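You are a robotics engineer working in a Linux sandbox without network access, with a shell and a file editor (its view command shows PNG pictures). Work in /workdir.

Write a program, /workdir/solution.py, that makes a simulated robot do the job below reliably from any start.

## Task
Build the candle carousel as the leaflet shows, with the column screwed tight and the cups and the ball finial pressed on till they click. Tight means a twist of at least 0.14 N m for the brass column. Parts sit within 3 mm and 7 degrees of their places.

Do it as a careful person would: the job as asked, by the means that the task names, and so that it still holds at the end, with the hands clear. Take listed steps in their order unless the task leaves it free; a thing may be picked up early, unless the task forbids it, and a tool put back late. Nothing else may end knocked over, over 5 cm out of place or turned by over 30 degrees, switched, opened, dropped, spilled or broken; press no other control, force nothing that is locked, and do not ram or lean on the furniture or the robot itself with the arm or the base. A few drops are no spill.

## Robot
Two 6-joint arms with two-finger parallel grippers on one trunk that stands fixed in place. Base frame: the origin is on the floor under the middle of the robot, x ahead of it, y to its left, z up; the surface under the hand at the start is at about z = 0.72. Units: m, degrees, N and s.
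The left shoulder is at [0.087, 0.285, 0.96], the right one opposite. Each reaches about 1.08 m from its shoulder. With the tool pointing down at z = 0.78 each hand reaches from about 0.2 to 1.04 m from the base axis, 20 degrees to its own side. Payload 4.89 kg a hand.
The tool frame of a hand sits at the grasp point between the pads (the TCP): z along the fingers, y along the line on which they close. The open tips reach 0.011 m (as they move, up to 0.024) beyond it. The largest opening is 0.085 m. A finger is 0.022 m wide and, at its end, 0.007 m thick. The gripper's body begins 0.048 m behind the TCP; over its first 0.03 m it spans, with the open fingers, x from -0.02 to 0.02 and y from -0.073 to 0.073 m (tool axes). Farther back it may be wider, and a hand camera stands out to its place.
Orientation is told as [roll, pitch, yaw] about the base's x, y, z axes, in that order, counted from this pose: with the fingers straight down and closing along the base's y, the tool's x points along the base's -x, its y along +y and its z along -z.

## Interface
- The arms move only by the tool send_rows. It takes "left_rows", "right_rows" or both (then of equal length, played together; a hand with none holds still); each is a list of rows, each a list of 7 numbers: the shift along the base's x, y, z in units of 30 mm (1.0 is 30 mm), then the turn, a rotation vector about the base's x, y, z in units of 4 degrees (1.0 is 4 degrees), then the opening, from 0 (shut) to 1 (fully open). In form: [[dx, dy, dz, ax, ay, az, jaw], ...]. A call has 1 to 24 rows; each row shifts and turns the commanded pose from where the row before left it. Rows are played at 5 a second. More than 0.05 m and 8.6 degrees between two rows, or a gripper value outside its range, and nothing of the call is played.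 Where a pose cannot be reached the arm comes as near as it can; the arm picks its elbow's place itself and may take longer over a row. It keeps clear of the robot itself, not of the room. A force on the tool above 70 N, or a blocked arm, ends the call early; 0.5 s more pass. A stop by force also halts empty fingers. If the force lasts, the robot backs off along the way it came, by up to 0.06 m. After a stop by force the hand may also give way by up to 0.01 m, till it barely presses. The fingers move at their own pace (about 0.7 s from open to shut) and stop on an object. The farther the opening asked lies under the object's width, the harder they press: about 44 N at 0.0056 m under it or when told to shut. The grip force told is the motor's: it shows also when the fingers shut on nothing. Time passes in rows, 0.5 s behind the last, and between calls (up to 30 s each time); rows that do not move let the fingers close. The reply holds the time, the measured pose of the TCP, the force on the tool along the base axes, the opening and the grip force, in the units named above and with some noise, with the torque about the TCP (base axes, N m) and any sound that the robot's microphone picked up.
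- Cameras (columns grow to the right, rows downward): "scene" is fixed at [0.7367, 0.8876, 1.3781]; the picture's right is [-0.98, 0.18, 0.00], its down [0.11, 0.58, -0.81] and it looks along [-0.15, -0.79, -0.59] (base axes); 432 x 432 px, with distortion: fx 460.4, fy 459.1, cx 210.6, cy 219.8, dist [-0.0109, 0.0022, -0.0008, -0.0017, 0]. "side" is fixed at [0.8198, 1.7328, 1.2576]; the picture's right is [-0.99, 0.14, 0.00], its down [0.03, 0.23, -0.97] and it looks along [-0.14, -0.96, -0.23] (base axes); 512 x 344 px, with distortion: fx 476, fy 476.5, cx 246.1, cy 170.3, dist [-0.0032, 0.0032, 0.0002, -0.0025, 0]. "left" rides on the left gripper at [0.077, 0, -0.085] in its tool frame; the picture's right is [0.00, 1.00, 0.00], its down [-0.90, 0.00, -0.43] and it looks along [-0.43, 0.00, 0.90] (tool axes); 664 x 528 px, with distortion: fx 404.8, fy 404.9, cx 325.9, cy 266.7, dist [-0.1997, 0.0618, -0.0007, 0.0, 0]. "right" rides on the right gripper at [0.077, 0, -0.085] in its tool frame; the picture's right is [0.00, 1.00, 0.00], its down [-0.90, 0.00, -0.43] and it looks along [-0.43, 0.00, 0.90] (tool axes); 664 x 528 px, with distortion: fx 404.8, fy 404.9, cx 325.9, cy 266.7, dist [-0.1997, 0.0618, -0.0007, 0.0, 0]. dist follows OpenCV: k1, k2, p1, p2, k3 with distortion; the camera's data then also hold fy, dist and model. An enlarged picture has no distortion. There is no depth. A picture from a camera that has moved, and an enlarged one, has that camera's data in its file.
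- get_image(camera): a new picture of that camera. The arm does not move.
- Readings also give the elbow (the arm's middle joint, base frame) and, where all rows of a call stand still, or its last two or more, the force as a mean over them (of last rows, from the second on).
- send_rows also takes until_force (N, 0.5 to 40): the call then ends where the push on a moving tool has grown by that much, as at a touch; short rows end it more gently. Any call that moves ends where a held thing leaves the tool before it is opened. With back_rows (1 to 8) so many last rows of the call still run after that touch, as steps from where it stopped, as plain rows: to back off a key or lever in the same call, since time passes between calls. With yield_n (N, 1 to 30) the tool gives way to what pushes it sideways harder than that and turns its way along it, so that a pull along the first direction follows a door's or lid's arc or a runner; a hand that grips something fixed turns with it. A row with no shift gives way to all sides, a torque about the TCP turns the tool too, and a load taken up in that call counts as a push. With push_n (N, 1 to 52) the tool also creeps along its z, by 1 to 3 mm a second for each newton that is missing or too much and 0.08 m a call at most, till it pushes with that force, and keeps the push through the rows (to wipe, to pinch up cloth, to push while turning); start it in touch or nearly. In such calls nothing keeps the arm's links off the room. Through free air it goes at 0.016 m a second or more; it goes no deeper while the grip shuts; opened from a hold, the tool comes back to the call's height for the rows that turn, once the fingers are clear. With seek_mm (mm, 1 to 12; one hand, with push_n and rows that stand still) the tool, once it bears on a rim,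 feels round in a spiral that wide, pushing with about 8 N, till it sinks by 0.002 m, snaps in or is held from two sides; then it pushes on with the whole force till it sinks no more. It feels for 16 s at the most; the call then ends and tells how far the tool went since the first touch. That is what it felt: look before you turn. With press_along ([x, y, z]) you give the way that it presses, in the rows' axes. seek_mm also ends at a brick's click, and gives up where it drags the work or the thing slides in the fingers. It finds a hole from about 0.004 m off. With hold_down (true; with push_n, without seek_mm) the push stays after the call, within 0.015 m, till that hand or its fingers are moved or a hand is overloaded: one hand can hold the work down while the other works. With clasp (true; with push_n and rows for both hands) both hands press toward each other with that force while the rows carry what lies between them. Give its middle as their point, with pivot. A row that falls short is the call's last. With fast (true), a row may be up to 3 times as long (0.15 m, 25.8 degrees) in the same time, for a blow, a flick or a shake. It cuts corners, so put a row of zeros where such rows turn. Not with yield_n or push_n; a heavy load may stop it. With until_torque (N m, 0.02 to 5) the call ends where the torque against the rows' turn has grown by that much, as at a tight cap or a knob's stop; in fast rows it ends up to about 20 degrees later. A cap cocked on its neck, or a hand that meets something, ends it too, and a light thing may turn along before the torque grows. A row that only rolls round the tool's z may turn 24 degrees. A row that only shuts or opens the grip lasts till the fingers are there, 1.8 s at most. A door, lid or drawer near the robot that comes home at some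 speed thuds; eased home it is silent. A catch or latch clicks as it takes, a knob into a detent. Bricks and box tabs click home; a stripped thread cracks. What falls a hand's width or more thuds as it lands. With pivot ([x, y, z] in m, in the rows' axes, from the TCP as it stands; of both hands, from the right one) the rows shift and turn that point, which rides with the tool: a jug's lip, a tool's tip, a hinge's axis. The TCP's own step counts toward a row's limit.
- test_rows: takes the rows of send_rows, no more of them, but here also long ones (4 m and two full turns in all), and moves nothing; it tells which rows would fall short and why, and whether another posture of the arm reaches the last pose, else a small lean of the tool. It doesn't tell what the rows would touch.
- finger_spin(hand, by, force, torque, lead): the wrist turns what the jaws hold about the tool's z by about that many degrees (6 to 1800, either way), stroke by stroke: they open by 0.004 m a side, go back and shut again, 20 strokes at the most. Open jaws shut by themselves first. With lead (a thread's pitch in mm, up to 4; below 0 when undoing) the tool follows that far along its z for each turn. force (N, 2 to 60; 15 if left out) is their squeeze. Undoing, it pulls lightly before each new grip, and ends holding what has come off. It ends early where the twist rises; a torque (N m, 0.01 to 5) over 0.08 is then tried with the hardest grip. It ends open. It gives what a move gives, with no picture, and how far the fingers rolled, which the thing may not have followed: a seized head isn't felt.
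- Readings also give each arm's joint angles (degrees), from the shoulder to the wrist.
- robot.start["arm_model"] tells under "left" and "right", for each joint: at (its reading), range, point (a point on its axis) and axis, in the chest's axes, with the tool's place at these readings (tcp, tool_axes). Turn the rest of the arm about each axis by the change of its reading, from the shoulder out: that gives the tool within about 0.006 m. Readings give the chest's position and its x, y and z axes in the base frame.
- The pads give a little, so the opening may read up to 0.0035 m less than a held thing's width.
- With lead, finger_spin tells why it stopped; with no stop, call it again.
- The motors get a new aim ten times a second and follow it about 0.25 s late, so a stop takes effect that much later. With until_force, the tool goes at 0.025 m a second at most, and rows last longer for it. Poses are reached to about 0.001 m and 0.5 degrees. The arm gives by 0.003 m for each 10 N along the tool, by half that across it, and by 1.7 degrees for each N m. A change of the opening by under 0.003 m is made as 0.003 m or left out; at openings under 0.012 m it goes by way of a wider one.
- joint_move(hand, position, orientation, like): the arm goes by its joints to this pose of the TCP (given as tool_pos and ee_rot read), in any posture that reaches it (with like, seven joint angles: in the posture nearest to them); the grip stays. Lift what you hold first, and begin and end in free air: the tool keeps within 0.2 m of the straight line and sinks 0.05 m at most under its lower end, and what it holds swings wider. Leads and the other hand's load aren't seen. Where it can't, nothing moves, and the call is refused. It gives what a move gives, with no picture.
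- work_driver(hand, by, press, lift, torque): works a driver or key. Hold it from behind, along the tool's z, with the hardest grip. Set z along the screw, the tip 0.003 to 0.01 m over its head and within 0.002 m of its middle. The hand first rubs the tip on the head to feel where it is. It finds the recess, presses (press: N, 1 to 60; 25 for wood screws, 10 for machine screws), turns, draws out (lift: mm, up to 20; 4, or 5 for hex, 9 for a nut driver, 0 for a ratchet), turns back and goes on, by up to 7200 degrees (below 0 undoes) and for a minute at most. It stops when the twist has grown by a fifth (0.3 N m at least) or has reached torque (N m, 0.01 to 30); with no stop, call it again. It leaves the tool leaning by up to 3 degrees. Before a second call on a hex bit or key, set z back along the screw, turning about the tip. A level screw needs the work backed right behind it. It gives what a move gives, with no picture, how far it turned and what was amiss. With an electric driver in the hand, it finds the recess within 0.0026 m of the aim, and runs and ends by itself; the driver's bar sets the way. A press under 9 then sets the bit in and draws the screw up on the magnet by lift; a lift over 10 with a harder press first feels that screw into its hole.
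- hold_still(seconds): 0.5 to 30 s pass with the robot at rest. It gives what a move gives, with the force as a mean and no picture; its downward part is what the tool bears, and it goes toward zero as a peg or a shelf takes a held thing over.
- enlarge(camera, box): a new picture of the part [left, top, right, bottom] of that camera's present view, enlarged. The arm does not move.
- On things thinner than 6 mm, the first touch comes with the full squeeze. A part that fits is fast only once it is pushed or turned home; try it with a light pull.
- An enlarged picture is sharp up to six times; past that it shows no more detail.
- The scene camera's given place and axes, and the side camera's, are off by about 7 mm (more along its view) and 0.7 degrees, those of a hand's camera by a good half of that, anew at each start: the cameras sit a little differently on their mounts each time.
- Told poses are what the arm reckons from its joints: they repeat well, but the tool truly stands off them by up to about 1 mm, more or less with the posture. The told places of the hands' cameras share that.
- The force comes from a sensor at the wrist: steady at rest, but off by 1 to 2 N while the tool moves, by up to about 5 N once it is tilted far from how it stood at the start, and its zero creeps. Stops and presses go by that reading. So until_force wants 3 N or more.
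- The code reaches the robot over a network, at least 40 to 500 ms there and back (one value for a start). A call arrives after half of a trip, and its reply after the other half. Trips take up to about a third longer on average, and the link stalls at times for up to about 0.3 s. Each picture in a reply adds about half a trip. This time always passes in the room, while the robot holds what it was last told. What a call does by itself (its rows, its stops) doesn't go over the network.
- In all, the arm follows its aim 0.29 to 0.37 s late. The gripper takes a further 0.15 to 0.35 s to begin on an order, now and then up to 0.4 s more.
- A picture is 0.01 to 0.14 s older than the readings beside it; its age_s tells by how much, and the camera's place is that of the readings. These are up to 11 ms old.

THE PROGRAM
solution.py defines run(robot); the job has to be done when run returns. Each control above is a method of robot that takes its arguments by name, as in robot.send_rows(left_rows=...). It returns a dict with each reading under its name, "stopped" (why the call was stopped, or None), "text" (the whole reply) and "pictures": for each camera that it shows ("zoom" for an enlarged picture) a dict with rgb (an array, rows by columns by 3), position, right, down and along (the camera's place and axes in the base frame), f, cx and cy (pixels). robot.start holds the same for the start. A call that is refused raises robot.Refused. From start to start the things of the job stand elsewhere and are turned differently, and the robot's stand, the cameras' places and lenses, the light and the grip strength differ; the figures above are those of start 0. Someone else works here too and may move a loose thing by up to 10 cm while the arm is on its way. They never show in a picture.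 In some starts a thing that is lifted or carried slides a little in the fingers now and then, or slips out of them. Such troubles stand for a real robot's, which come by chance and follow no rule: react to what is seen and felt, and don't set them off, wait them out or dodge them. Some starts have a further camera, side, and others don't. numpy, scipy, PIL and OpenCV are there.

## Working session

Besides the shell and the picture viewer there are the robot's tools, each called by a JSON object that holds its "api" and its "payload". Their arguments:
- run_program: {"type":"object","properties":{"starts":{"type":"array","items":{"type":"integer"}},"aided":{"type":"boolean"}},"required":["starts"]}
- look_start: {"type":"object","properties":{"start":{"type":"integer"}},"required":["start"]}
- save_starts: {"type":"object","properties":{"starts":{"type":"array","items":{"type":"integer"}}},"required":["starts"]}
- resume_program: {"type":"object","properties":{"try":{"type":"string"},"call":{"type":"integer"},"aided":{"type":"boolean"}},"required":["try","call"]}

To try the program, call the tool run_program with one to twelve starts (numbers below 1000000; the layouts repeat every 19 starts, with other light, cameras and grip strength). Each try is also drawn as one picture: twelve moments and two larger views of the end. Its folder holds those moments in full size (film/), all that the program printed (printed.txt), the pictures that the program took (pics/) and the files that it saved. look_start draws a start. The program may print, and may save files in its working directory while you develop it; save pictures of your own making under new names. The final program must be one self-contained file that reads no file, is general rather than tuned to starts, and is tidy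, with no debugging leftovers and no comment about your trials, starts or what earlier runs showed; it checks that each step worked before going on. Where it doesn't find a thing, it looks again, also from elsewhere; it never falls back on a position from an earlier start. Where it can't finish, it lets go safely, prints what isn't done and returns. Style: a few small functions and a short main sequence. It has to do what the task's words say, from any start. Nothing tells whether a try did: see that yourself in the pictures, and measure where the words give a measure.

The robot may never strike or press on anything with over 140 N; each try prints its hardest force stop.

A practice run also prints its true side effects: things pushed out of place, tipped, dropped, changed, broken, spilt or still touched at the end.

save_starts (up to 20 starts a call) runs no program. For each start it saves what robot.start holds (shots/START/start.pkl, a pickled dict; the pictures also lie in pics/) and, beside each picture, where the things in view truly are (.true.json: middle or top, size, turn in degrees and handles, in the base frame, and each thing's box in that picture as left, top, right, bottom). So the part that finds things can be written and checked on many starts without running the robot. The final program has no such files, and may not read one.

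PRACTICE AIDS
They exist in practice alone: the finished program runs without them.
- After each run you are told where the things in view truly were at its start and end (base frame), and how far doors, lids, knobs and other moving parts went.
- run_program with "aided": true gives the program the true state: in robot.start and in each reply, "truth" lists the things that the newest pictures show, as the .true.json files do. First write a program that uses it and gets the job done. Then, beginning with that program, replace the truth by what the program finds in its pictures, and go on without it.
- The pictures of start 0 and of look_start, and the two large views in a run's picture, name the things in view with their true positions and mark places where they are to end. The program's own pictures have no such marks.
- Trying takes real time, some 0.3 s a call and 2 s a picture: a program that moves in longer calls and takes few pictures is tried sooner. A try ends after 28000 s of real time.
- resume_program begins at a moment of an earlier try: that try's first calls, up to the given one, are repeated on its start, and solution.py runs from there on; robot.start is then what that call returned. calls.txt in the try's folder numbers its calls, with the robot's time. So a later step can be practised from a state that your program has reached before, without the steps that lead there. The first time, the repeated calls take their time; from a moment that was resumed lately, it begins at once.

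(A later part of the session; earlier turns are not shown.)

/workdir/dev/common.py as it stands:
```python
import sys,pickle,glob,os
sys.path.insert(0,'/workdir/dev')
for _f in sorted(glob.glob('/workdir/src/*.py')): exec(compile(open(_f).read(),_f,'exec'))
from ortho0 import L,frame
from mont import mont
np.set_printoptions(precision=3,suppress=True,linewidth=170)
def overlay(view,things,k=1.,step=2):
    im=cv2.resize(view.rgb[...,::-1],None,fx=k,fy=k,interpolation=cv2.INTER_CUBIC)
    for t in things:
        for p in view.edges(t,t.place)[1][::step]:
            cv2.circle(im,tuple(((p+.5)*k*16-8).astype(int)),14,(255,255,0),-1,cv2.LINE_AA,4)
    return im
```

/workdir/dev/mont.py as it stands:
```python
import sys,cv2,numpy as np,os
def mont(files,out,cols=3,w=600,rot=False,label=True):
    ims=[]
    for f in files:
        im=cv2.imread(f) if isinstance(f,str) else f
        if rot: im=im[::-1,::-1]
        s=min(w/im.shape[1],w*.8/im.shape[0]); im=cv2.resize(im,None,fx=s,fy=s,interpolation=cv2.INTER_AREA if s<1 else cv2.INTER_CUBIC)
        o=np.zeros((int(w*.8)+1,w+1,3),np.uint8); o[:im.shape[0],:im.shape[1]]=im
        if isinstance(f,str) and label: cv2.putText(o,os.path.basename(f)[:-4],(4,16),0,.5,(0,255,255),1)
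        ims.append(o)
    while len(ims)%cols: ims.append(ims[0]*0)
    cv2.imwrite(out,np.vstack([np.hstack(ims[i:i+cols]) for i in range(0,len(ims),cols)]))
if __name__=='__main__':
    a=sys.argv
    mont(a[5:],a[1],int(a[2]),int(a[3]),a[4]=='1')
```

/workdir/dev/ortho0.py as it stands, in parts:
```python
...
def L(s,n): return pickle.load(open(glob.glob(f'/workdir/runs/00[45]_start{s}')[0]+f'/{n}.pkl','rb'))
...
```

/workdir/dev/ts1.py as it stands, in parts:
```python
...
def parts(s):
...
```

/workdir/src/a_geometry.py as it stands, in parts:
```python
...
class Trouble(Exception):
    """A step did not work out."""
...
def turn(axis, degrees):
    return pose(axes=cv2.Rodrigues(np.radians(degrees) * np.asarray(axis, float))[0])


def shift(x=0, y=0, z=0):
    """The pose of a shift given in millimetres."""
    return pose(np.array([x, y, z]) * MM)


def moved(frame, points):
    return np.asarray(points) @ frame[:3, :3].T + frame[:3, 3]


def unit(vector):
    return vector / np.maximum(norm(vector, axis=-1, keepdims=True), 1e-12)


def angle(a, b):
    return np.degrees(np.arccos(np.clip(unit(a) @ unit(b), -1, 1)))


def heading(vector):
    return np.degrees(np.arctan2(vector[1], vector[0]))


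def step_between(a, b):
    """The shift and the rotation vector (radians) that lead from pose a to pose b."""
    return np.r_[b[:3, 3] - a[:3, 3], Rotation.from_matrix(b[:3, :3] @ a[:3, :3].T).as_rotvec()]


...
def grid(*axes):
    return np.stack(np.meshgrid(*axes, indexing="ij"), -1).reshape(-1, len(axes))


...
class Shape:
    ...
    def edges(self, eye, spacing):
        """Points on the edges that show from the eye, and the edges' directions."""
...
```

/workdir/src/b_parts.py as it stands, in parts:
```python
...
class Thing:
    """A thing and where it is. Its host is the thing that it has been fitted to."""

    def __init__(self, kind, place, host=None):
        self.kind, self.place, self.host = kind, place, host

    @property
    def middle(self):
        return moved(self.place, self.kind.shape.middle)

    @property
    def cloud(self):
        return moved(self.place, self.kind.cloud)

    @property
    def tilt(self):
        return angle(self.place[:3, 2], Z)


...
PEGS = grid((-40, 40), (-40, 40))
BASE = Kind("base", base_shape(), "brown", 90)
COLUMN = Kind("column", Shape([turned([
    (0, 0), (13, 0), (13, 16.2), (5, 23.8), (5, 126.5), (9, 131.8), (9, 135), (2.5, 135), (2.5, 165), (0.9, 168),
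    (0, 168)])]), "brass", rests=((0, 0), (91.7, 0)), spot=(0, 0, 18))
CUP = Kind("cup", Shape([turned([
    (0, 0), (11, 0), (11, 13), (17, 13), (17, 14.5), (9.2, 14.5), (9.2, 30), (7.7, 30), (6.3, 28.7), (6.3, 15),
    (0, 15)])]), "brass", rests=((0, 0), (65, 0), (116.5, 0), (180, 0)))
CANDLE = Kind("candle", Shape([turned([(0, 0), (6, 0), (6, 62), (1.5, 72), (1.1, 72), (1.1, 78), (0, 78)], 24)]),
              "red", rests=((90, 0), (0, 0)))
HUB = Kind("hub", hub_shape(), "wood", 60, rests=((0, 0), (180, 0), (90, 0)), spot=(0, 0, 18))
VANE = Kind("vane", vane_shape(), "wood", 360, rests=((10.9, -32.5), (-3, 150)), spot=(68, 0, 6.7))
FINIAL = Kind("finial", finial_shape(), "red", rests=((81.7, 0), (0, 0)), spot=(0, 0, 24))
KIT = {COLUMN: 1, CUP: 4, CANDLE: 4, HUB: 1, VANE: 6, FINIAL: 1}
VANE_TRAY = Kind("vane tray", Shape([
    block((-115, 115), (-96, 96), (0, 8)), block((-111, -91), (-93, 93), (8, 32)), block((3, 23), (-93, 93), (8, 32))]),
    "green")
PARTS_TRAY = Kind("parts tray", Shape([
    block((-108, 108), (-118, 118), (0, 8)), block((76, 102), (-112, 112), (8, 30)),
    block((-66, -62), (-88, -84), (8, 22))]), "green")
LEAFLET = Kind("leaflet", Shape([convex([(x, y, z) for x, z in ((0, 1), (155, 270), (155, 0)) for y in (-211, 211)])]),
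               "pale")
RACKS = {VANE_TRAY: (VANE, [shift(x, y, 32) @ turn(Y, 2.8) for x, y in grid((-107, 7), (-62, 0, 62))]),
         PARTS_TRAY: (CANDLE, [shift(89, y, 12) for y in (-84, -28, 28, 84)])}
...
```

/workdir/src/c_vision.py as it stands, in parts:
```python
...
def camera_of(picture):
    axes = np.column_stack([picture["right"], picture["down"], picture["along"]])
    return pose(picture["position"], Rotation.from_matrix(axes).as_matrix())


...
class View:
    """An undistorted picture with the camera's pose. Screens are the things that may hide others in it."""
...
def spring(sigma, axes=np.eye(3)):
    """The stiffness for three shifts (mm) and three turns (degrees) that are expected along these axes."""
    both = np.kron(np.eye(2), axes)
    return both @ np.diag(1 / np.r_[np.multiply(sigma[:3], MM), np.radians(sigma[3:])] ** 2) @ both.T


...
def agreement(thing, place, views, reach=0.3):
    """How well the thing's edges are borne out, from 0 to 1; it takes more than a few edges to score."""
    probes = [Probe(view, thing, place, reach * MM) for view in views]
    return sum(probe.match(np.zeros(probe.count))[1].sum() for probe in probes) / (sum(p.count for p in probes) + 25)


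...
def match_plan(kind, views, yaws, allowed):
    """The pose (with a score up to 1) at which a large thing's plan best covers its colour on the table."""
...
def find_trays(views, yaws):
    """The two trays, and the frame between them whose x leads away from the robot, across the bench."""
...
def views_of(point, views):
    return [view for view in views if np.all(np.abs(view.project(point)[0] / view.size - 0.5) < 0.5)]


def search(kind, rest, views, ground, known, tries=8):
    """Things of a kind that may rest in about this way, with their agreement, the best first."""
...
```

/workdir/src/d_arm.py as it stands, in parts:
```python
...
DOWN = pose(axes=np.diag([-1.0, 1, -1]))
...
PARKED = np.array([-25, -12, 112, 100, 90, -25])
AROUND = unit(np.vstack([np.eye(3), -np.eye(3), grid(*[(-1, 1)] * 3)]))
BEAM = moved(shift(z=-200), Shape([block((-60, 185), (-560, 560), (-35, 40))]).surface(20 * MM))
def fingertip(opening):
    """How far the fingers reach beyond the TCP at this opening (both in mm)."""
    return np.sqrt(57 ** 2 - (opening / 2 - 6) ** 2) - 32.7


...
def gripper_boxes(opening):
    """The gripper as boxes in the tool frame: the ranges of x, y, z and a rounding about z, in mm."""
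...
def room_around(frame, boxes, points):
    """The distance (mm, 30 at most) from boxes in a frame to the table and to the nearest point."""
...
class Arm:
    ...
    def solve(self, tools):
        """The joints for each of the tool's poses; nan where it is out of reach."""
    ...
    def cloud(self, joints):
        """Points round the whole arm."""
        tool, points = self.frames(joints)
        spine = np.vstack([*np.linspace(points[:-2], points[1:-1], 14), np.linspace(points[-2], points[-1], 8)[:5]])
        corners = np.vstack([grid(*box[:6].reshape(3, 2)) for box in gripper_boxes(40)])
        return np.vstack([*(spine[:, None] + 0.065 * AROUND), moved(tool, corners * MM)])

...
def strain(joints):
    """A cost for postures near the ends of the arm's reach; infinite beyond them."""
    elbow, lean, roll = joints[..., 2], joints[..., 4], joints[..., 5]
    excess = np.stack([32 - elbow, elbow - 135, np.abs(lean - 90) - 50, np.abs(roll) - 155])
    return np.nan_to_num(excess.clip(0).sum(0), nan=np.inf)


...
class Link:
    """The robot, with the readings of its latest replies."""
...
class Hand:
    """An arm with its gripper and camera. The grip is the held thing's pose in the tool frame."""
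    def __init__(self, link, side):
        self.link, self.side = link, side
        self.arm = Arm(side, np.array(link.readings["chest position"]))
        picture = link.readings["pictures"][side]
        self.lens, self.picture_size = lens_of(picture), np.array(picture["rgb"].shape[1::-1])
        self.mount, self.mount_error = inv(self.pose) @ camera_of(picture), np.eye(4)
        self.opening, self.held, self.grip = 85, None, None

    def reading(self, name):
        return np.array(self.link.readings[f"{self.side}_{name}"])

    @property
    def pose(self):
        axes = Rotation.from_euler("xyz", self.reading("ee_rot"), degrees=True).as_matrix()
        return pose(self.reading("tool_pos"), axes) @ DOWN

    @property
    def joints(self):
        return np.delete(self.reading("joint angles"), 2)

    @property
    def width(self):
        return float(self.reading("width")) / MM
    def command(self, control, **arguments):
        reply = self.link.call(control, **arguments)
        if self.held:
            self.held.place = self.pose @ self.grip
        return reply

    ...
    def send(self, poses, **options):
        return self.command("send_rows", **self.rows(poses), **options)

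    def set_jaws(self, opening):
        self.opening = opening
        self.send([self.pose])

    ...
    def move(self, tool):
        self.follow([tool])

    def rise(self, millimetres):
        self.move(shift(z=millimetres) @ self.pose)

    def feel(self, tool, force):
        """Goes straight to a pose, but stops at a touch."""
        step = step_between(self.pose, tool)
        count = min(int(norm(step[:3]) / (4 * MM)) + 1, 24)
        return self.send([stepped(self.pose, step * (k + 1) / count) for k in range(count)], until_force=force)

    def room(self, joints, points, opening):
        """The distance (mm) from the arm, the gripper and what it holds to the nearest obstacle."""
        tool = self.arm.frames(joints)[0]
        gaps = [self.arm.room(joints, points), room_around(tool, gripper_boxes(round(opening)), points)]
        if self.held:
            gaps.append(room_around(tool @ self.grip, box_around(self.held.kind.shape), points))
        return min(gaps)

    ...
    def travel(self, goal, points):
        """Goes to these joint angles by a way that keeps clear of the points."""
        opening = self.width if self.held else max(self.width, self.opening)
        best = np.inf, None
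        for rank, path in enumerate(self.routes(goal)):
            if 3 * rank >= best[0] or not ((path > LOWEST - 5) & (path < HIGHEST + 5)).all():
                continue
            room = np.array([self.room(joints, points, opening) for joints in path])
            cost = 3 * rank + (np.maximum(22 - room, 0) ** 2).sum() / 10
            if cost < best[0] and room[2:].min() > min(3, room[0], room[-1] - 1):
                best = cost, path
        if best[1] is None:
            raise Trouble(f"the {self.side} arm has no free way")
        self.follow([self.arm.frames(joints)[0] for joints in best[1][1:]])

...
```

```bash
cd /workdir && python - <<'E'
p='/workdir/src/b_parts.py'; s=open(p).read()
s=s.replace('''    """A thing and where it is. Its host is the thing that it has been fitted to."""

    def __init__(self, kind, place, host=None):
        self.kind, self.place, self.host = kind, place, host
''','''    """A thing and where it is. Once it has been fitted to a host, it moves with that."""

    def __init__(self, kind, place):
        self.kind, self.host, self.seat = kind, None, place

    @property
    def place(self):
        return self.host.place @ self.seat if self.host else self.seat

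    @place.setter
    def place(self, place):
        self.seat = inv(self.host.place) @ place if self.host else place
''')
s=s.replace('''    @property
    def middle(self):
        return moved(self.place, self.kind.shape.middle)
''','''    @property
    def spot(self):
        return moved(self.place, self.kind.spot)
''')
s+='''

# Where a part goes: on which host, at which poses of it, and how deep it goes in (mm).
SEATS = {COLUMN: (BASE, [shift(z=20)], 14),
         CUP: (BASE, [shift(x, y, 20) for x, y in PEGS], 9),
         CANDLE: (CUP, [shift(z=15)], 15),
         HUB: (COLUMN, [shift(z=135)], 33),
         VANE: (HUB, [turn(Z, 60 * k) @ shift(9.75, 0, 18) for k in range(6)], 12.6),
         FINIAL: (COLUMN, [shift(z=154)], 14)}

# Where a part is gripped (mm): a point of it, its width there, and how low the pads may reach.
HANDLES = {COLUMN: [((0, 0, 133.4), 18, 112), ((0, 0, 100), 10, 75)],
           CUP: [((0, 0, 28), 18.4, 16)],
           CANDLE: [((0, 0, 56), 12, 36)],
           HUB: [((0, 0, 13), 50, 2)],
           VANE: [((17, 0, 11), 2, 2)],
           FINIAL: [((0, 0, 24), 22, 8)]}
'''
open(p,'w').write(s)
p='/workdir/src/d_arm.py'; s=open(p).read()
s=s.replace('''    def room(self, joints, points, opening):
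        """The distance (mm) from the arm, the gripper and what it holds to the nearest obstacle."""''','''    def room(self, joints, points, opening, loaded=False):
        """The distance (mm) from the arm, the gripper and its load to the nearest obstacle."""''').replace('''        if self.held:
            gaps.append''','''        if loaded:
            gaps.append''').replace("self.room(joints, points, opening) for joints in path","self.room(joints, points, opening, self.held) for joints in path")
open(p,'w').write(s)
E
cat > src/e_bench.py <<'E'


# ---------------------------------------------------------------- keeping track of the bench

SURE = 0.33
STANCES = np.array([turn(Z, yaw) @ turn(Y, pitch) @ turn(X, roll) @ DOWN
                    for yaw, pitch, roll in grid(range(0, 360, 15), range(-45, 31, 15), (-20, 0, 20))])
GAZE = np.array([-0.27, 0, 0.963])


def sphere(centre, radius):
    return centre + radius * AROUND


class Bench:
    """The two hands, and what is known of the things before them."""

    def __init__(self, robot):
        self.link = Link(robot)
        self.hands = [Hand(self.link, side) for side in HANDS]
        self.active = self.hands[0]
        self.things, self.frame = [], np.eye(4)

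    def all(self, *kinds):
        return [thing for thing in self.things if thing.kind in kinds]

    def loose(self, *kinds):
        return [thing for thing in self.all(*kinds) if not thing.host]

    def other(self, hand):
        return self.hands[hand is self.hands[0]]

    def obstacles(self, hand, without=None, other_joints=PARKED):
        clouds = [thing.cloud for thing in self.things if thing not in (hand.held, without)]
        return np.vstack([BEAM, self.other(hand).arm.cloud(other_joints), *clouds])

    def park(self, hand):
        if np.abs(hand.joints - PARKED).max() > 3:
            hand.travel(PARKED, self.obstacles(hand, other_joints=self.other(hand).joints))

    def go(self, hand, tool):
        """Brings a hand to a pose, with the other out of its way."""
        self.park(self.other(hand))
        self.active = hand
        hand.travel(hand.arm.solve(tool), self.obstacles(hand))

    def snap(self, hand, points):
        return hand.snap(points, self.things)

    def look(self, point, distance, radius, yaw, pitch=15, hands=None):
        """A picture of a point from so far away, with the tool as nearly at this yaw and pitch as it can be."""
        wanted, options = (turn(Z, yaw) @ turn(Y, pitch) @ DOWN)[:3, :3], []
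        for hand in hands or self.hands:
            tools = pose(point) @ STANCES @ pose(-distance * GAZE - hand.mount[:3, 3])
            joints, axes = hand.arm.solve(tools), tools[:, :3, :3]
            costs = (strain(joints) + angle(axes @ GAZE, wanted @ GAZE) + 0.2 * angle(axes[..., 1], wanted[:, 1])
                     + 40 * norm(point - hand.arm.shoulder) + 5 * (hand is not self.active))
            points = self.obstacles(hand)
            free = (k for k in np.argsort(costs) if np.isfinite(costs[k]) and hand.room(joints[k], points, 85) > 25)
            options += [(costs[k], hand, tools[k]) for k in itertools.islice(free, 1)]
        if not options:
            raise Trouble("no hand can look at a place")
        _, hand, tool = min(options, key=lambda option: option[0])
        hand.opening = 85
        self.go(hand, tool)
        view = self.snap(hand, sphere(point, radius))
        view.hand = hand
        return view

    def sweep(self, yaw=0, pitch=15):
        """Pictures all along the bench."""
        places = [moved(self.frame, (0, y, 0)) for y in (-0.35, -0.18, 0, 0.18, 0.35)]
        places.sort(key=lambda place: norm(place - self.active.pose[:3, 3]))
        return [self.look(place, 0.37, 0.2, heading(self.frame[:3, 0]) + yaw, pitch) for place in places]

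    def ground(self, points):
        """The height of what a loose thing would lie on at these points; nan off the work area."""
        heights = np.where((np.abs(moved(inv(self.frame), points)[:, :2]) < (0.22, 0.6)).all(1), TABLE, np.nan)
        for thing in self.all(VANE_TRAY, PARTS_TRAY, LEAFLET, BASE):
            local, shape = moved(inv(thing.place), points)[:, :2], thing.kind.shape
            inside = ((local > shape.points.min(0)[:2]) & (local < shape.points.max(0)[:2])).all(1)
            if thing.kind is BASE:
                inside = norm(local, axis=1) < 80 * MM
            heights[inside] = TABLE + {BASE: 20, LEAFLET: np.nan}.get(thing.kind, 8) * MM
        return heights

    def confirm(self, thing, views, sigma, axes=np.eye(3), reaches=(2, 1, 0.5, 0.25, 0.15)):
        """Corrects a thing's pose by the pictures; tells whether it is there."""
        place = fit(thing, thing.place, views, spring(sigma, axes), reaches)
        there = agreement(thing, place, views) > SURE
        if there:
            thing.place = place
        return there

    def overlaps(self, thing):
        tree = cKDTree(thing.cloud)
        return any(np.isfinite(tree.query(other.cloud, distance_upper_bound=3 * MM)[0]).mean() > 0.15
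                   for other in self.all(*KIT))

    def add(self, thing, views):
        self.things.append(thing)
        for view in views:
            view.screens.append(thing)

    def missing(self, kind):
        return KIT[kind] - len(self.all(kind))

    def find_parts(self, views):
        """Adds the parts that are still missing, from the racks and from wherever they may lie."""
        for tray in self.all(*RACKS):
            kind, homes = RACKS[tray.kind]
            for thing in (Thing(kind, tray.place @ home) for home in homes):
                seen = views_of(thing.spot, views)
                if (self.missing(kind) and not self.overlaps(thing) and seen
                        and self.confirm(thing, seen, (2, 2, 1, 2, 2, 2), reaches=(2, 1, 0.5))):
                    self.add(thing, views)
        for kind in KIT:
            found = []
            for rest in kind.rests:
                if sum(score > 0.45 for score, _ in found) < self.missing(kind):
                    found += search(kind, rest, views, self.ground, self.all(*KIT), 5 + 3 * self.missing(kind))
                    found = distinct(found)
            for score, thing in found:
                if score > SURE and self.missing(kind) and not self.overlaps(thing):
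                    self.add(thing, views)

    def find_base(self, views):
        found = search(BASE, BASE.rests[0], views, lambda points: TABLE + 0 * self.ground(points), [], 4)
        if not found or found[0][0] < 0.15:
            raise Trouble("the base is not in sight")
        return found[0][1]

    def find_fixtures(self, views):
        yaws = heading(self.frame[:3, 0]) + np.arange(-20, 21, 2)
        trays, frame = find_trays(views, yaws)
        score, place = match_plan(LEAFLET, views, yaws, lambda points: (
            np.abs(moved(inv(frame), points)[:, :2] - (0.2, 0)) < (0.15, 0.5)).all(1))
        self.frame, fixtures = frame, [*trays, Thing(LEAFLET, place)]
        for thing in fixtures:
            thing.place = fit(thing, thing.place, views, spring((10, 10, 0.5, 0.01, 0.01, 3)), (8, 5, 3, 2, 1))
        self.things = fixtures if score > 0.4 else trays + self.all(LEAFLET)

    def calibrate(self, hand, base):
        """Finds out how the hand's camera sits on its mount, and where the base is."""
        centre = moved(base.place, (0, 0, 0.02))
        away = heading(centre - hand.arm.shoulder)
        hand.mount_error = np.eye(4)
        views = [self.look(centre, 0.27, 0.105, away + yaw, pitch, [hand])
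                 for yaw, pitch in ((-60, -15), (0, 15), (60, -15))]
        base.place = self.find_base(views[1:2]).place
        hand.mount_error = calibrate(base, views)
        if min(agreement(base, base.place, [view]) for view in views) < 0.28:
            raise Trouble(f"the {hand.side} camera's views of the base disagree")

    def get_bearings(self):
        """Finds the fixtures and the base, calibrates the cameras, and finds the parts."""
        pictures = [self.link.robot.start["pictures"][name] for name in ("scene", *HANDS)]
        self.frame = find_trays([View(picture, camera_of(picture)) for picture in pictures], range(0, 360, 10))[1]
        self.things = [Thing(LEAFLET, self.frame @ shift(110, y)) for y in (-400, 0, 400)]
        views = self.sweep()
        self.find_fixtures(views)
        base = self.find_base(views)
        self.things.append(base)
        for hand in (self.active, self.other(self.active)):
            self.calibrate(hand, base)
        for view in views:
            view.camera, view.screens = view.camera @ view.hand.mount_error, view.screens[:1]
        self.find_fixtures(views)
        self.things.append(base)
        for view in views:
            view.screens += self.things
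        self.find_parts(views)


def distinct(found):
    """The best of each group of finds that lie at one spot, the best first."""
    kept = []
    for score, thing in sorted(found, key=lambda find: -find[0]):
        if all(norm(thing.spot - other.spot) > 15 * MM for _, other in kept):
            kept.append((score, thing))
    return kept
E
cat > src/f_steps.py <<'E'


# ---------------------------------------------------------------- choosing grips

CLEAR = 14


@cache
def holds(kind):
    """Ways to grip a part: a cost, the tool's pose in the part's frame, and the width."""
    found = []
    for rank, (point, width, floor) in enumerate(HANDLES[kind]):
        for tilt, aside in grid(range(-60, 61, 10), (0, -5, 5)):
            sine, cosine = np.sin(np.radians(tilt)), np.cos(np.radians(tilt))
            deepest = min((point[2] - floor - 11 * abs(sine) + aside * sine) / cosine, 20)
            for depth in {deepest, min(deepest, 8), min(deepest, 5)}:
                tool = shift(*point) @ turn(Y, tilt) @ DOWN @ shift(aside, 0, depth - fingertip(width))
                clear = room_around(shift(z=2000) @ tool, gripper_boxes(round(width + 3)), kind.cloud + (0, 0, 2)) > 0.5
                if depth > 3.5 and clear:
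                    found.append((20 * rank + 60 / depth + 0.6 * abs(aside), tool, width))
    return found


def spins(kind, place):
    """The turns about a part's axis that leave its grips as they are; one of them has the pads level."""
    level = heading(place[2, :2]) if angle(place[:3, 2], Z) > 3 else 0
    if kind is VANE:
        return np.eye(4)[None]
    return np.array([turn(Z, level + degrees) for degrees in range(0, 360, 15)])


def both_ways(kind, hold):
    return [hold, hold @ turn(Z, 180)] if kind is VANE else [hold]


def easiest(hand, tools, lift, width, points, near, limit=np.inf):
    """The cost and the index of the pose at which a hand can best open, shut, back off and lift."""
    ways = np.array([tools, tools @ shift(z=-30), tools @ shift(z=-60), shift(z=lift) @ tools])
    joints = hand.arm.solve(ways)
    costs = (strain(joints).max(0) + angle(tools[:, :3, 2], -Z) ** 2 / 60
             + 0.04 * np.nan_to_num(np.abs(joints[0] - near).max(-1)))
    best = limit, None
    for k in np.argsort(costs):
        if costs[k] >= best[0]:
            break
        room = room_around(tools[k], gripper_boxes(round(width)), points[:0])
        for step in joints[:, k]:
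            if room > 1:
                room = min(room, hand.room(step, points, width + CLEAR))
        cost = costs[k] + 4 * max(7 - room, 0) + 0.3 * max(20 - room, 0)
        if room > 1 and cost < best[0]:
            best = cost, k
    return best


def plan(bench, thing, goals, lift, allowed=lambda hold: True):
    """The cheapest way to take a thing to one of the goals: cost, hand, the tool's pose at the grip, width."""
    kind, best = thing.kind, (np.inf, None, None, None)
    starts = thing.place @ spins(kind, thing.place)
    ends = np.vstack([goal @ spins(kind, goal) for goal in goals])
    for hand in sorted(bench.hands, key=lambda hand: hand is not bench.active):
        points = bench.obstacles(hand, thing)
        for cost, one_way, width in sorted(holds(kind), key=lambda hold: hold[0] + 20 * abs(hold[1][0, 2])):
            for hold in filter(allowed, both_ways(kind, one_way)):
                spare = best[0] - cost - 8 * (hand is not bench.active)
                pick_cost, k = easiest(hand, starts @ hold, 35, width, points, hand.joints, spare)
                if k is None:
                    continue
                tool = starts[k] @ hold
                put_cost, j = easiest(hand, ends @ hold, lift, width, points, hand.arm.solve(tool), spare - pick_cost)
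                if j is not None:
                    best = cost + 8 * (hand is not bench.active) + pick_cost + put_cost, hand, tool, width
    return best


# ---------------------------------------------------------------- handling parts

HOVER = 24


def measure_grip(bench, hand):
    """Looks how the held thing sits in the fingers."""
    thing = hand.held
    view = bench.snap(hand, sphere(moved(thing.place, thing.kind.shape.middle), thing.kind.shape.radius + 3 * MM))
    if not bench.confirm(thing, [view], (1.5, 0.7, 1, 0.7, 3, 1), hand.pose[:3, :3]):
        raise Trouble(f"the {thing.kind.name} is not in the fingers")
    hand.grip = inv(hand.pose) @ thing.place


def pick_up(bench, hand, thing, tool, width):
    hold = inv(thing.place) @ tool
    hand.opening = width + CLEAR
    bench.go(hand, tool @ shift(z=-60))
    view = bench.snap(hand, sphere(moved(thing.place, thing.kind.shape.middle), thing.kind.shape.radius + 8 * MM))
    if not bench.confirm(thing, [view], (3, 3, 1, 1.5, 1.5, 3), reaches=(3, 2, 1, 0.5, 0.25)):
        raise Trouble(f"the {thing.kind.name} is no longer where it was")
    tool = thing.place @ hold
    hand.move(tool @ shift(z=-35))
    hand.feel(tool, 6)
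    if norm(step_between(hand.pose, tool)[:3]) > 2.5 * MM:
        raise Trouble(f"the fingers met something beside the {thing.kind.name}")
    hand.set_jaws(0)
    if not width - 4.5 < hand.width < width + 2:
        raise Trouble(f"the fingers missed the {thing.kind.name}")
    hand.held, hand.grip = thing, inv(hand.pose) @ thing.place
    hand.rise(35)
    measure_grip(bench, hand)
    return width


def tool_for(hand, goal):
    """The tool's pose that has the held thing at the goal; a round thing keeps its turn about its axis."""
    if hand.held.kind is not VANE:
        axis = hand.held.place[:3, 2]
        upright = turn(unit(np.cross(axis, goal[:3, 2])), angle(axis, goal[:3, 2]))
        goal = pose(goal[:3, 3], (upright @ hand.held.place)[:3, :3])
    return goal @ inv(hand.grip)


def carry(bench, hand, goals, lift, width):
    """Takes the held thing to a height above the handiest goal; returns the index of that goal."""
    turns = spins(hand.held.kind, goals[0])
    tools = np.vstack([goal @ turns for goal in goals]) @ inv(hand.grip)
    _, k = easiest(hand, tools, lift, width, bench.obstacles(hand), hand.joints)
    if k is None:
        raise Trouble(f"the {hand.held.kind.name} can't be brought to its place in this grip")
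    bench.go(hand, shift(z=lift) @ tools[k])
    return k // len(turns)


def let_go(hand, width):
    hand.held = None
    hand.set_jaws(width + CLEAR)
    hand.move(hand.pose @ shift(z=-60))


def open_seats(bench, kind):
    """The (host, seat) pairs that still wait for a part of this kind."""
    host_kind, seats, _ = SEATS[kind]
    return [(host, seat) for host in bench.all(host_kind) if host.host or host_kind is BASE for seat in seats
            if not any(part.host is host and norm((part.seat - seat)[:3, 3]) < 4 * MM for part in bench.all(kind))]


def find_host(bench, hand, host, seat, depth):
    """Where the host is, as this hand's camera sees it from above the seat."""
    mouth = moved(host.place @ seat, (0, 0, depth * MM))
    centre, radius = (moved(host.place, (0, 0, 0.02)), 0.09) if host.kind is BASE else (mouth, 0.035)
    view = bench.snap(hand, sphere(centre, radius))
    before = host.seat
    if not bench.confirm(host, [view], (2, 2, 0.7, 0.1, 0.1, 3)):
        raise Trouble(f"the {host.kind.name} is no longer where it was")
    place, host.seat = host.place, before
    return place


def insert(bench, hand, goal, depth):
    tool = tool_for(hand, goal)
    hand.move(shift(z=depth + 4) @ tool)
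    hand.feel(shift(z=-3) @ tool, 6)
    left = step_between(tool, hand.pose)[2] / MM
    print("   left after feel", round(left, 1))
    if left > depth - 2:
        hand.send([hand.pose] * 5, push_n=10, seek_mm=3, press_along=[0, 0, -1])
        print("   left after seek", step_between(tool, hand.pose)[:3] / MM)
    return tool


def fit_part(bench, kind):
    seats, depth = open_seats(bench, kind), SEATS[kind][2]
    goals = [host.place @ seat for host, seat in seats]
    allowed = (lambda hold: hold[2, 2] < -0.999 and abs(hold[0, 3]) < MM) if kind is COLUMN else (lambda hold: True)
    plans = [(plan(bench, thing, goals, depth + HOVER, allowed), thing) for thing in bench.loose(kind)]
    (cost, hand, tool, width), thing = min(plans, key=lambda option: option[0][0])
    print(kind.name, "cost", round(cost), hand and hand.side)
    if not hand:
        raise Trouble(f"there is no way to grip the {kind.name}")
    pick_up(bench, hand, thing, tool, width)
    host, seat = seats[carry(bench, hand, goals, depth + HOVER, width)]
    measure_grip(bench, hand)
    goal = find_host(bench, hand, host, seat, depth) @ seat
    tool = insert(bench, hand, goal, depth)
    if kind is COLUMN:
        hand.command("finger_spin", hand=hand.side, by=1800, force=30, torque=0.2, lead=1)
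    elif kind in (CUP, FINIAL):
        hand.send([hand.pose] * 12, push_n=45, press_along=[0, 0, -1])
    print("   left", step_between(tool, hand.pose)[:3] / MM)
    hand.held, thing.host = None, host
    thing.seat = seat @ turn(Z, heading((inv(goal) @ thing.seat)[:3, 0]) * (kind is HUB))
    let_go(hand, width)


def run(robot):
    bench = Bench(robot)
    bench.get_bearings()
    for kind in KIT:
        while open_seats(bench, kind):
            fit_part(bench, kind)
E
cat > dev/debug.py <<'E'


# ---- development hooks (not part of the final program)
import pickle as _pk, time as _time, os as _os, traceback as _tb
np.set_printoptions(precision=2, suppress=True, linewidth=200)
_S = dict(n=0, views=0, bench=None)
_KINDS = {k.name: k for k in (*KIT, BASE, VANE_TRAY, PARTS_TRAY, LEAFLET)}
_call = Link.call
def _logged(self, control, **a):
    r = _call(self, control, **a); _S['n'] += 1
    opts = {k: v for k, v in a.items() if not k.endswith('_rows')}
    if control != 'enlarge' and (opts or r.get('stopped') or 'sound' in r['text'].lower()):
        side = a.get('hand') or next((k[:-5] for k in a if k.endswith('_rows')), 'left')
        text = ' | '.join(l for l in r['text'].split('\n') if l and not l.startswith(('left_', 'right_', 'chest', 'time')))
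        print(f"    #{_S['n']} t={r.get('time')} {control} {opts} F={r.get(side + '_force')} T={r.get(side + '_ft_torque')} w={r.get(side + '_width')} :: {text[:420]}")
    return r
Link.call = _logged
def _dump(t): return (t.kind.name if t.kind.name in _KINDS else ('gripper', t.kind.shape.points.max(0)[1]), t.place)
_snap = Hand.snap
def _saved(self, points, screens):
    v = _snap(self, points, screens); _S['views'] += 1; v.number = _S['views']
    _pk.dump(dict(rgb=cv2.imencode('.png', v.rgb)[1], f=v.f, cx=v.centre[0], cy=v.centre[1], camera=v.camera, tool=self.pose, width=self.width, side=self.side,
                  screens=[(t.kind.name, t.place) for t in v.screens[1:]], call=_S['n']), open(f'view{v.number:03d}.pkl', 'wb'))
    return v
Hand.snap = _saved
def _overlay(v, things, name):
    im = np.ascontiguousarray(v.rgb[..., ::-1])
    for t in things:
        for p in v.edges(t, t.place)[1][::2]:
            cv2.circle(im, tuple((p * 16).astype(int)), 14, (255, 255, 0), -1, cv2.LINE_AA, 4)
    cv2.imwrite(name + '.jpg', im)
_confirm = Bench.confirm
def _confirmed(self, thing, views, sigma, axes=np.eye(3), **k):
    before = thing.place; r = _confirm(self, thing, views, sigma, axes, **k)
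    if len(views) == 1:
        c = pose(thing.kind.shape.middle); d = step_between(before @ c, thing.place @ c)
        print(f"   v{views[0].number} {thing.kind.name} {'ok' if r else 'NO'} a={agreement(thing, thing.place, views):.2f} d={d[:3] @ axes / MM} r={np.degrees(d[3:] @ axes)} at={thing.place[:3, 3] * 1e3}")
        _overlay(views[0], [thing], f'o{views[0].number:03d}_{thing.kind.name}')
    return r
Bench.confirm = _confirmed
def _state(b):
    return dict(n=_S['n'], views=_S['views'], frame=b.frame, active=b.hands.index(b.active), hands=[(h.mount, h.mount_error, h.opening, h.lens, h.picture_size) for h in b.hands],
                things=[(t.kind.name, t.seat, b.things.index(t.host) if t.host else None) for t in b.things])
def _restore(b, s):
    b.frame, b.active = s['frame'], b.hands[s['active']]; _S['n'], _S['views'] = s['n'], s['views']
    for h, d in zip(b.hands, s['hands']): h.mount, h.mount_error, h.opening, h.lens, h.picture_size = d
    b.things = [Thing(_KINDS[n], p) for n, p, _ in s['things']]
    for t, (_, _, h) in zip(b.things, s['things']): t.host = None if h is None else b.things[h]
_bear = Bench.get_bearings
def _bearings(self):
    if _RESUME: return _restore(self, _pk.loads(_RESUME))
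    t = _time.process_time(); _bear(self)
    print('bearings: missing', {k.name: self.missing(k) for k in KIT if self.missing(k)}, 'cpu %.0f' % (_time.process_time() - t), 'base', self.all(BASE)[0].place[:3, 3] * 1e3,
          [np.r_[step_between(np.eye(4), h.mount_error)[:3] / MM, np.degrees(step_between(np.eye(4), h.mount_error)[3:])] for h in self.hands])
Bench.get_bearings = _bearings
_fit_part = fit_part
def fit_part(bench, kind):
    _pk.dump(_state(bench), open(f"state{_S['n']:04d}.pkl", 'wb'))
    print(f"== {kind.name} call {_S['n']} t={bench.link.readings['time']} cpu={_time.process_time():.0f}")
    if kind.name == _STOP: raise SystemExit
    return _fit_part(bench, kind)
_run = run
def run(robot):
    if _RESUME:
        pic = dict(rgb=np.zeros((528, 664, 3), 'u1'), f=1., cx=0., cy=0., position=np.zeros(3), right=X, down=Y, along=Z)
        robot.start['pictures'] = {h: pic for h in HANDS}
    try: _run(robot)
    except SystemExit: print('stopped for development')
    except Exception: print(_tb.format_exc()[-900:])
E
cat > build.sh <<'E'
#!/bin/bash
# build.sh            -> final program
# build.sh dev [stop-kind] [state file]  -> with development hooks
cd /workdir; cat src/*.py > solution.py
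if [ "$1" = dev ]; then
  python - "$2" "$3" >> solution.py <<'P'
import sys
print("\n_STOP = %r\n_RESUME = %r" % (sys.argv[1], open(sys.argv[2],'rb').read() if sys.argv[2] else None))
P
  cat dev/debug.py >> solution.py
fi
python -c "import ast;ast.parse(open('solution.py').read())" && wc -l solution.py
E
chmod +x build.sh; ./build.sh dev
cd dev; cat > tp.py <<'E'
from common import *
import time,types
KN={k.name:k for k in (*KIT,BASE,VANE_TRAY,PARTS_TRAY,LEAFLET)}
def mk(s):
    b=Bench(types.SimpleNamespace(start=L(s,'start'))); b.things=[Thing(KN[n],p) for n,p in pickle.load(open(f'/tmp/things{s}.pkl','rb'))]; return b
if __name__=='__main__':
  print({k.name:len(holds(k)) for k in KIT})
  for s in map(int,sys.argv[1:]):
    b=mk(s); out=[]; t0=time.time()
    for kind in KIT:
        out.append(kind.name[:3]); depth=SEATS[kind][2]
        for i in range(KIT[kind]):
            seats=open_seats(b,kind); goals=[h.place@x for h,x in seats]
            if b.loose(kind):
                th=b.loose(kind)[0]; allowed = (lambda hold: hold[2, 2] < -0.999 and abs(hold[0, 3]) < MM) if kind is COLUMN else (lambda hold: True)
                c,h,tool,w=plan(b,th,goals,depth+HOVER,allowed)
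                out.append('%.0f%s/%.0f'%(c,h.side[0],angle(tool[:3,2],-Z)) if h else 'NONE(%.0f)'%th.tilt)
                b.active=h or b.active
            else: th=Thing(kind,np.eye(4)); b.things.append(th)
            th.host,th.seat=seats[0]
    print(s,*out,'%.0fs'%(time.time()-t0),flush=True)
E
export OMP_NUM_THREADS=1 OPENBLAS_NUM_THREADS=1; (timeout 500 python tp.py $(seq 0 2 18) > /tmp/o1 2>&1 & timeout 500 python tp.py $(seq 1 2 18) > /tmp/o2 2>&1; wait; cat /tmp/o1 /tmp/o2 | sort -n)
```

```text
1268 solution.py
0 col 6l/1 cup 13l/2 18l/4 14l/2 14l/2 can 9l/3 9l/1 12l/0 hub 14l/3 van 34l/13 37l/13 38l/12 37l/3 NONE(37) 56l/32 fin 93l/45 17s
{'column': 177, 'cup': 83, 'candle': 117, 'hub': 75, 'vane': 50, 'finial': 109}
{'column': 177, 'cup': 83, 'candle': 117, 'hub': 75, 'vane': 50, 'finial': 109}
1 col 7l/0 cup 13l/3 15l/2 26l/19 14l/4 can 12l/10 hub 12l/3 van 38l/12 39l/12 38l/2 42l/2 57l/9 58l/32 fin 108l/42 14s
2 col 5l/1 cup 14l/5 13l/4 13l/5 15l/2 can 8l/1 8l/1 9l/0 9l/1 hub 18l/1 van 38l/4 45l/13 48l/12 49l/3 96r/34 NONE(31) fin 159l/24 16s
3 col 6l/0 cup 12l/0 17l/10 14l/1 16l/2 can 15l/10 hub 15l/0 van 36l/3 40l/3 43l/3 NONE(34) NONE(38) NONE(51) fin NONE(74) 11s
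4 col 7l/0 cup 14l/1 15l/1 14l/0 14l/0 can 9l/1 10l/1 14l/11 16l/10 hub 30l/11 van 32l/3 36l/3 82l/34 NONE(32) 56l/33 136l/38 fin 99l/49 19s
5 col 5l/0 cup 22l/9 12l/1 16l/9 51l/34 can 14l/10 hub 20l/3 van 39l/3 37l/12 40l/12 43l/2 111l/34 83r/34 fin NONE(83) 12s
6 col 5l/0 cup 15l/8 14l/1 12l/1 12l/2 can 9l/1 12l/10 12l/10 23l/19 hub 18l/11 van 35l/11 38l/12 40l/12 43l/2 49l/2 48l/11 fin NONE(74) 17s
7 col 5l/0 cup 11l/1 12l/2 13l/1 12l/1 can 7l/0 7l/0 8l/0 8l/0 hub 33l/1 van 34l/13 36l/12 36l/3 40l/3 44l/3 69l/32 fin NONE(79) 13s
8 col 5l/0 cup 12l/0 16l/10 13l/0 can hub 34l/6 van 36l/2 40l/3 40l/12 45l/2 NONE(34) 68l/33 fin NONE(79) 11s
9 col 6l/0 cup 13l/0 13l/1 13l/1 13l/0 can 9l/0 9l/0 9l/0 12l/0 hub 13l/1 van 40l/12 40l/13 40l/2 42l/2 NONE(34) 83l/39 fin 146l/20 15s
10 col 5l/0 cup 12l/2 12l/1 14l/1 15l/1 can 8l/0 9l/1 12l/10 14l/10 hub van 43l/3 42l/12 45l/11 61r/22 75l/32 NONE(37) fin 126l/20 13s
11 col 5l/0 cup 12l/0 13l/2 16l/8 13l/1 can 11l/9 19l/10 hub 36l/4 van 34l/3 33l/4 47l/32 52l/34 68r/38 81r/32 fin 150l/19 13s
12 col 6l/0 cup 15l/1 13l/1 13l/2 111l/26 can 9l/1 13l/11 13l/10 22l/19 hub 15l/1 van 35l/12 36l/12 37l/2 39l/2 53l/8 46l/24 fin NONE(81) 14s
13 col 6l/0 cup 16l/8 13l/1 13l/2 16l/2 can 12l/9 hub 21l/6 van 35l/3 38l/12 40l/11 45l/2 55r/11 81l/34 fin NONE(82) 12s
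14 col 6l/0 cup 13l/2 14l/3 13l/3 14l/0 can 9l/1 10l/1 12l/1 14l/10 hub 21l/11 van 32l/4 36l/3 43l/13 43l/3 49l/4 81l/34 fin 122l/31 17s
15 col 5l/1 cup 15l/8 13l/1 13l/3 13l/1 can 8l/0 8l/1 9l/1 9l/0 hub 12l/3 van 36l/13 40l/13 41l/12 56l/34 NONE(36) NONE(37) fin 126l/29 14s
16 col 8l/0 cup 13l/1 13l/0 12l/1 can 9l/1 9l/0 9l/3 20l/13 hub 31l/1 van 45r/12 38r/12 37r/12 41r/2 46r/12 64r/35 fin 149l/18 10s
17 col 6l/0 cup 13l/1 13l/1 20l/9 51l/32 can 12l/9 hub 36l/4 van 37l/2 41l/3 43l/2 46l/12 60l/32 84l/37 fin 108l/41 14s
18 col 6l/0 cup 13l/1 17l/9 14l/1 20l/10 can hub 40l/22 van 35l/12 39l/12 39l/2 43l/3 45l/2 63l/32 fin NONE(75) 12s
```

{"api": "run_program", "payload": {"starts": [1]}}

```text
start 1: the program ran to its end; ended at 180 s after 50 calls; force stops 0; side effects: spin cup2 is still touched; picture: runs/007_start1/film.png
truly, at the start (base frame, m): carousel base middle [0.71, 0.053, 0.737], turned 139.0 degrees; chime candle middle [1.017, 0.24, 0.771], turned -135.0 degrees; chime candle middle [0.977, 0.201, 0.771], turned -135.0 degrees; chime candle middle [0.938, 0.161, 0.771], turned -135.0 degrees; chime candle middle [0.898, 0.122, 0.771], turned -135.0 degrees; fan hub middle [0.764, 0.226, 0.737], turned 33.0 degrees; fan vane middle [0.552, -0.019, 0.752], turned -45.0 degrees; fan vane middle [0.508, -0.063, 0.752], turned -45.0 degrees; fan vane middle [0.465, -0.107, 0.752], turned -45.0 degrees; fan vane middle [0.631, -0.098, 0.752], turned -45.0 degrees; fan vane middle [0.588, -0.142, 0.752], turned -45.0 degrees; fan vane middle [0.469, -0.21, 0.727], turned 119.0 degrees; brass column middle [0.907, 0.342, 0.812], turned -135.0 degrees; candle cup middle [1.001, 0.296, 0.743], turned -173.0 degrees; candle cup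 middle [0.928, 0.25, 0.743], turned -135.0 degrees; candle cup middle [0.871, 0.267, 0.743], turned -40.0 degrees
truly, at the end (base frame, m): carousel base middle [0.71, 0.052, 0.737], turned 120.0 degrees; chime candle middle [1.017, 0.24, 0.771], turned -135.0 degrees; chime candle middle [0.977, 0.201, 0.771], turned -135.0 degrees; chime candle middle [0.938, 0.161, 0.771], turned -135.0 degrees; chime candle middle [0.898, 0.122, 0.771], turned -135.0 degrees; fan hub middle [0.764, 0.226, 0.737], turned 33.0 degrees; fan vane middle [0.552, -0.019, 0.752], turned -45.0 degrees; fan vane middle [0.508, -0.063, 0.752], turned -45.0 degrees; fan vane middle [0.465, -0.107, 0.752], turned -45.0 degrees; fan vane middle [0.631, -0.098, 0.752], turned -45.0 degrees; fan vane middle [0.588, -0.142, 0.752], turned -45.0 degrees; fan vane middle [0.469, -0.21, 0.727], turned 119.0 degrees; brass column middle [0.71, 0.052, 0.825], turned -171.0 degrees; candle cup middle [1.001, 0.296, 0.743], turned -173.0 degrees; candle cup middle [0.928, 0.25, 0.743], turned -135.0 degrees; candle cup middle [0.706, 0.11, 0.787], turned -20.0 degrees
bearings: missing {} cpu 30 base [710.2   52.59 720.77] [array([-1.73,  0.28, -6.98,  0.19, -0.36, -0.09]), array([ 1.96,  5.04,  4.15,  0.16, -0.55,  0.54])]
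== column call 25 t=52.0 cpu=30
column cost 6 left
   v12 column ok a=0.53 d=[-0.26  0.98 -0.23] r=[-0.32  0.32  0.2 ] at=[907.33 341.36 730.26]
    #29 t=82.7 send_rows {'until_force': 6} F=[-0.8, 0.0, 1.1] T=[-0.01, -0.11, 0.01] w=0.0317 :: left joints allow a turn about the tool's z of: [210.0, -130.0]
   v13 column ok a=0.58 d=[-0.13 -0.12  0.37] r=[-0.18  0.    0.01] at=[907.21 341.65 764.39]
   v14 column ok a=0.57 d=[-0.3  -0.33  0.2 ] r=[0.   0.01 0.03] at=[709.91  52.48 778.9 ]
   v15 base ok a=0.41 d=[-0.35 -0.02 -0.28] r=[-0.02  0.01 -0.15] at=[709.85  52.57 720.49]
    #37 t=93.1 send_rows {'until_force': 6} F=[-0.8, 0.3, 0.2] T=[-0.01, -0.12, 0.02] w=0.0175 :: left joints allow a turn about the tool's z of: [240.0, -100.0] | stopped in row 6 (left hand): the force on the tool changed by as much as was asked; the commanded pose now lies on the row's line, as far along as the tool got
   left after feel 5.1
    #38 t=159.5 finger_spin {'hand': 'left', 'by': 1800, 'force': 30, 'torque': 0.2, 'lead': 1} F=[-1.2, 0.4, 0.2] T=[-0.07, -0.17, 0.01] w=0.0264 :: fingers rolled: 1120.0 | strokes: 7
   left [ 0.63 -0.43  2.3 ]
== cup call 40 t=162.3 cpu=31
cup cost 12 left
   v16 cup ok a=0.62 d=[-1.29 -0.21 -1.2 ] r=[-0.26 -0.82 -0.1 ] at=[870.67 266.59 729.19]
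    #44 t=173.8 send_rows {'until_force': 6} F=[-0.9, -0.3, 0.8] T=[0.05, -0.12, 0.01] w=0.0323 :: left joints allow a turn about the tool's z of: [20.0, -320.0]
   v17 cup ok a=0.59 d=[-0.38  0.15 -0.51] r=[ 0.5   0.28 -0.02] at=[870.25 266.39 764.4 ]
   v18 cup ok a=0.62 d=[0.19 0.06 0.12] r=[ 0.21 -0.09 -0.01] at=[705.49 109.39 773.69]
   v19 base NO a=0.09 d=[0. 0. 0.] r=[0. 0. 0.] at=[710.2   52.59 720.77]
Traceback (most recent call last):
  File "solution.py", line 1266, in run
    try: _run(robot)
         ~~~~^^^^^^^
  File "solution.py", line 1196, in run
    fit_part(bench, kind)
    ~~~~~~~~^^^^^^^^^^^^^
  File "solution.py", line 1260, in fit_part
    return _fit_part(bench, kind)
  File "solution.py", line 1179, in fit_part
    goal = find_host(bench, hand, host, seat, depth) @ seat
           ~~~~~~~~~^^^^^^^^^^^^^^^^^^^^^^^^^^^^^^^^
  File "solution.py", line 1150, in find_host
    raise Trouble(f"the {host.kind.name} is no longer where it was")
<run_path>.Trouble: the base is no longer where it was
```

```bash
cd /workdir/runs/007_start1 && sed -n 24,52p calls.txt | cut -c1-330; ls | tr '\n' ' '; python ../../dev/mont.py /workdir/v/a.jpg 4 500 0 o012* o013* o014* o015* o016* o017* o018* o019*
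```

```text
24 52.0 s send_rows
25 52.1 s enlarge
26 78.6 s send_rows
27 78.7 s enlarge
28 80.2 s send_rows
29 82.7 s send_rows
30 84.2 s send_rows
31 85.6 s send_rows
32 85.7 s enlarge
33 89.2 s send_rows
34 89.3 s enlarge
35 89.5 s enlarge
36 91.0 s send_rows
37 93.1 s send_rows
38 159.5 s finger_spin
39 160.8 s send_rows
40 162.3 s send_rows
41 169.6 s send_rows
42 169.8 s enlarge
43 171.2 s send_rows
44 173.8 s send_rows
45 175.3 s send_rows
46 176.6 s send_rows
47 176.8 s enlarge
48 179.9 s send_rows
49 180.0 s enlarge
50 180.3 s enlarge
calls.txt film film.png o012_column.jpg o013_column.jpg o014_column.jpg o015_base.jpg o016_cup.jpg o017_cup.jpg o018_cup.jpg o019_base.jpg pics printed.txt solution.py state0025.pkl state0040.pkl view001.pkl view002.pkl view003.pkl view004.pkl view005.pkl view006.pkl view007.pkl view008.pkl view009.pkl view010.pkl view011.pkl view012.pkl view013.pkl view014.pkl view015.pkl view016.pkl view017.pkl view018.pkl view019.pkl 
```

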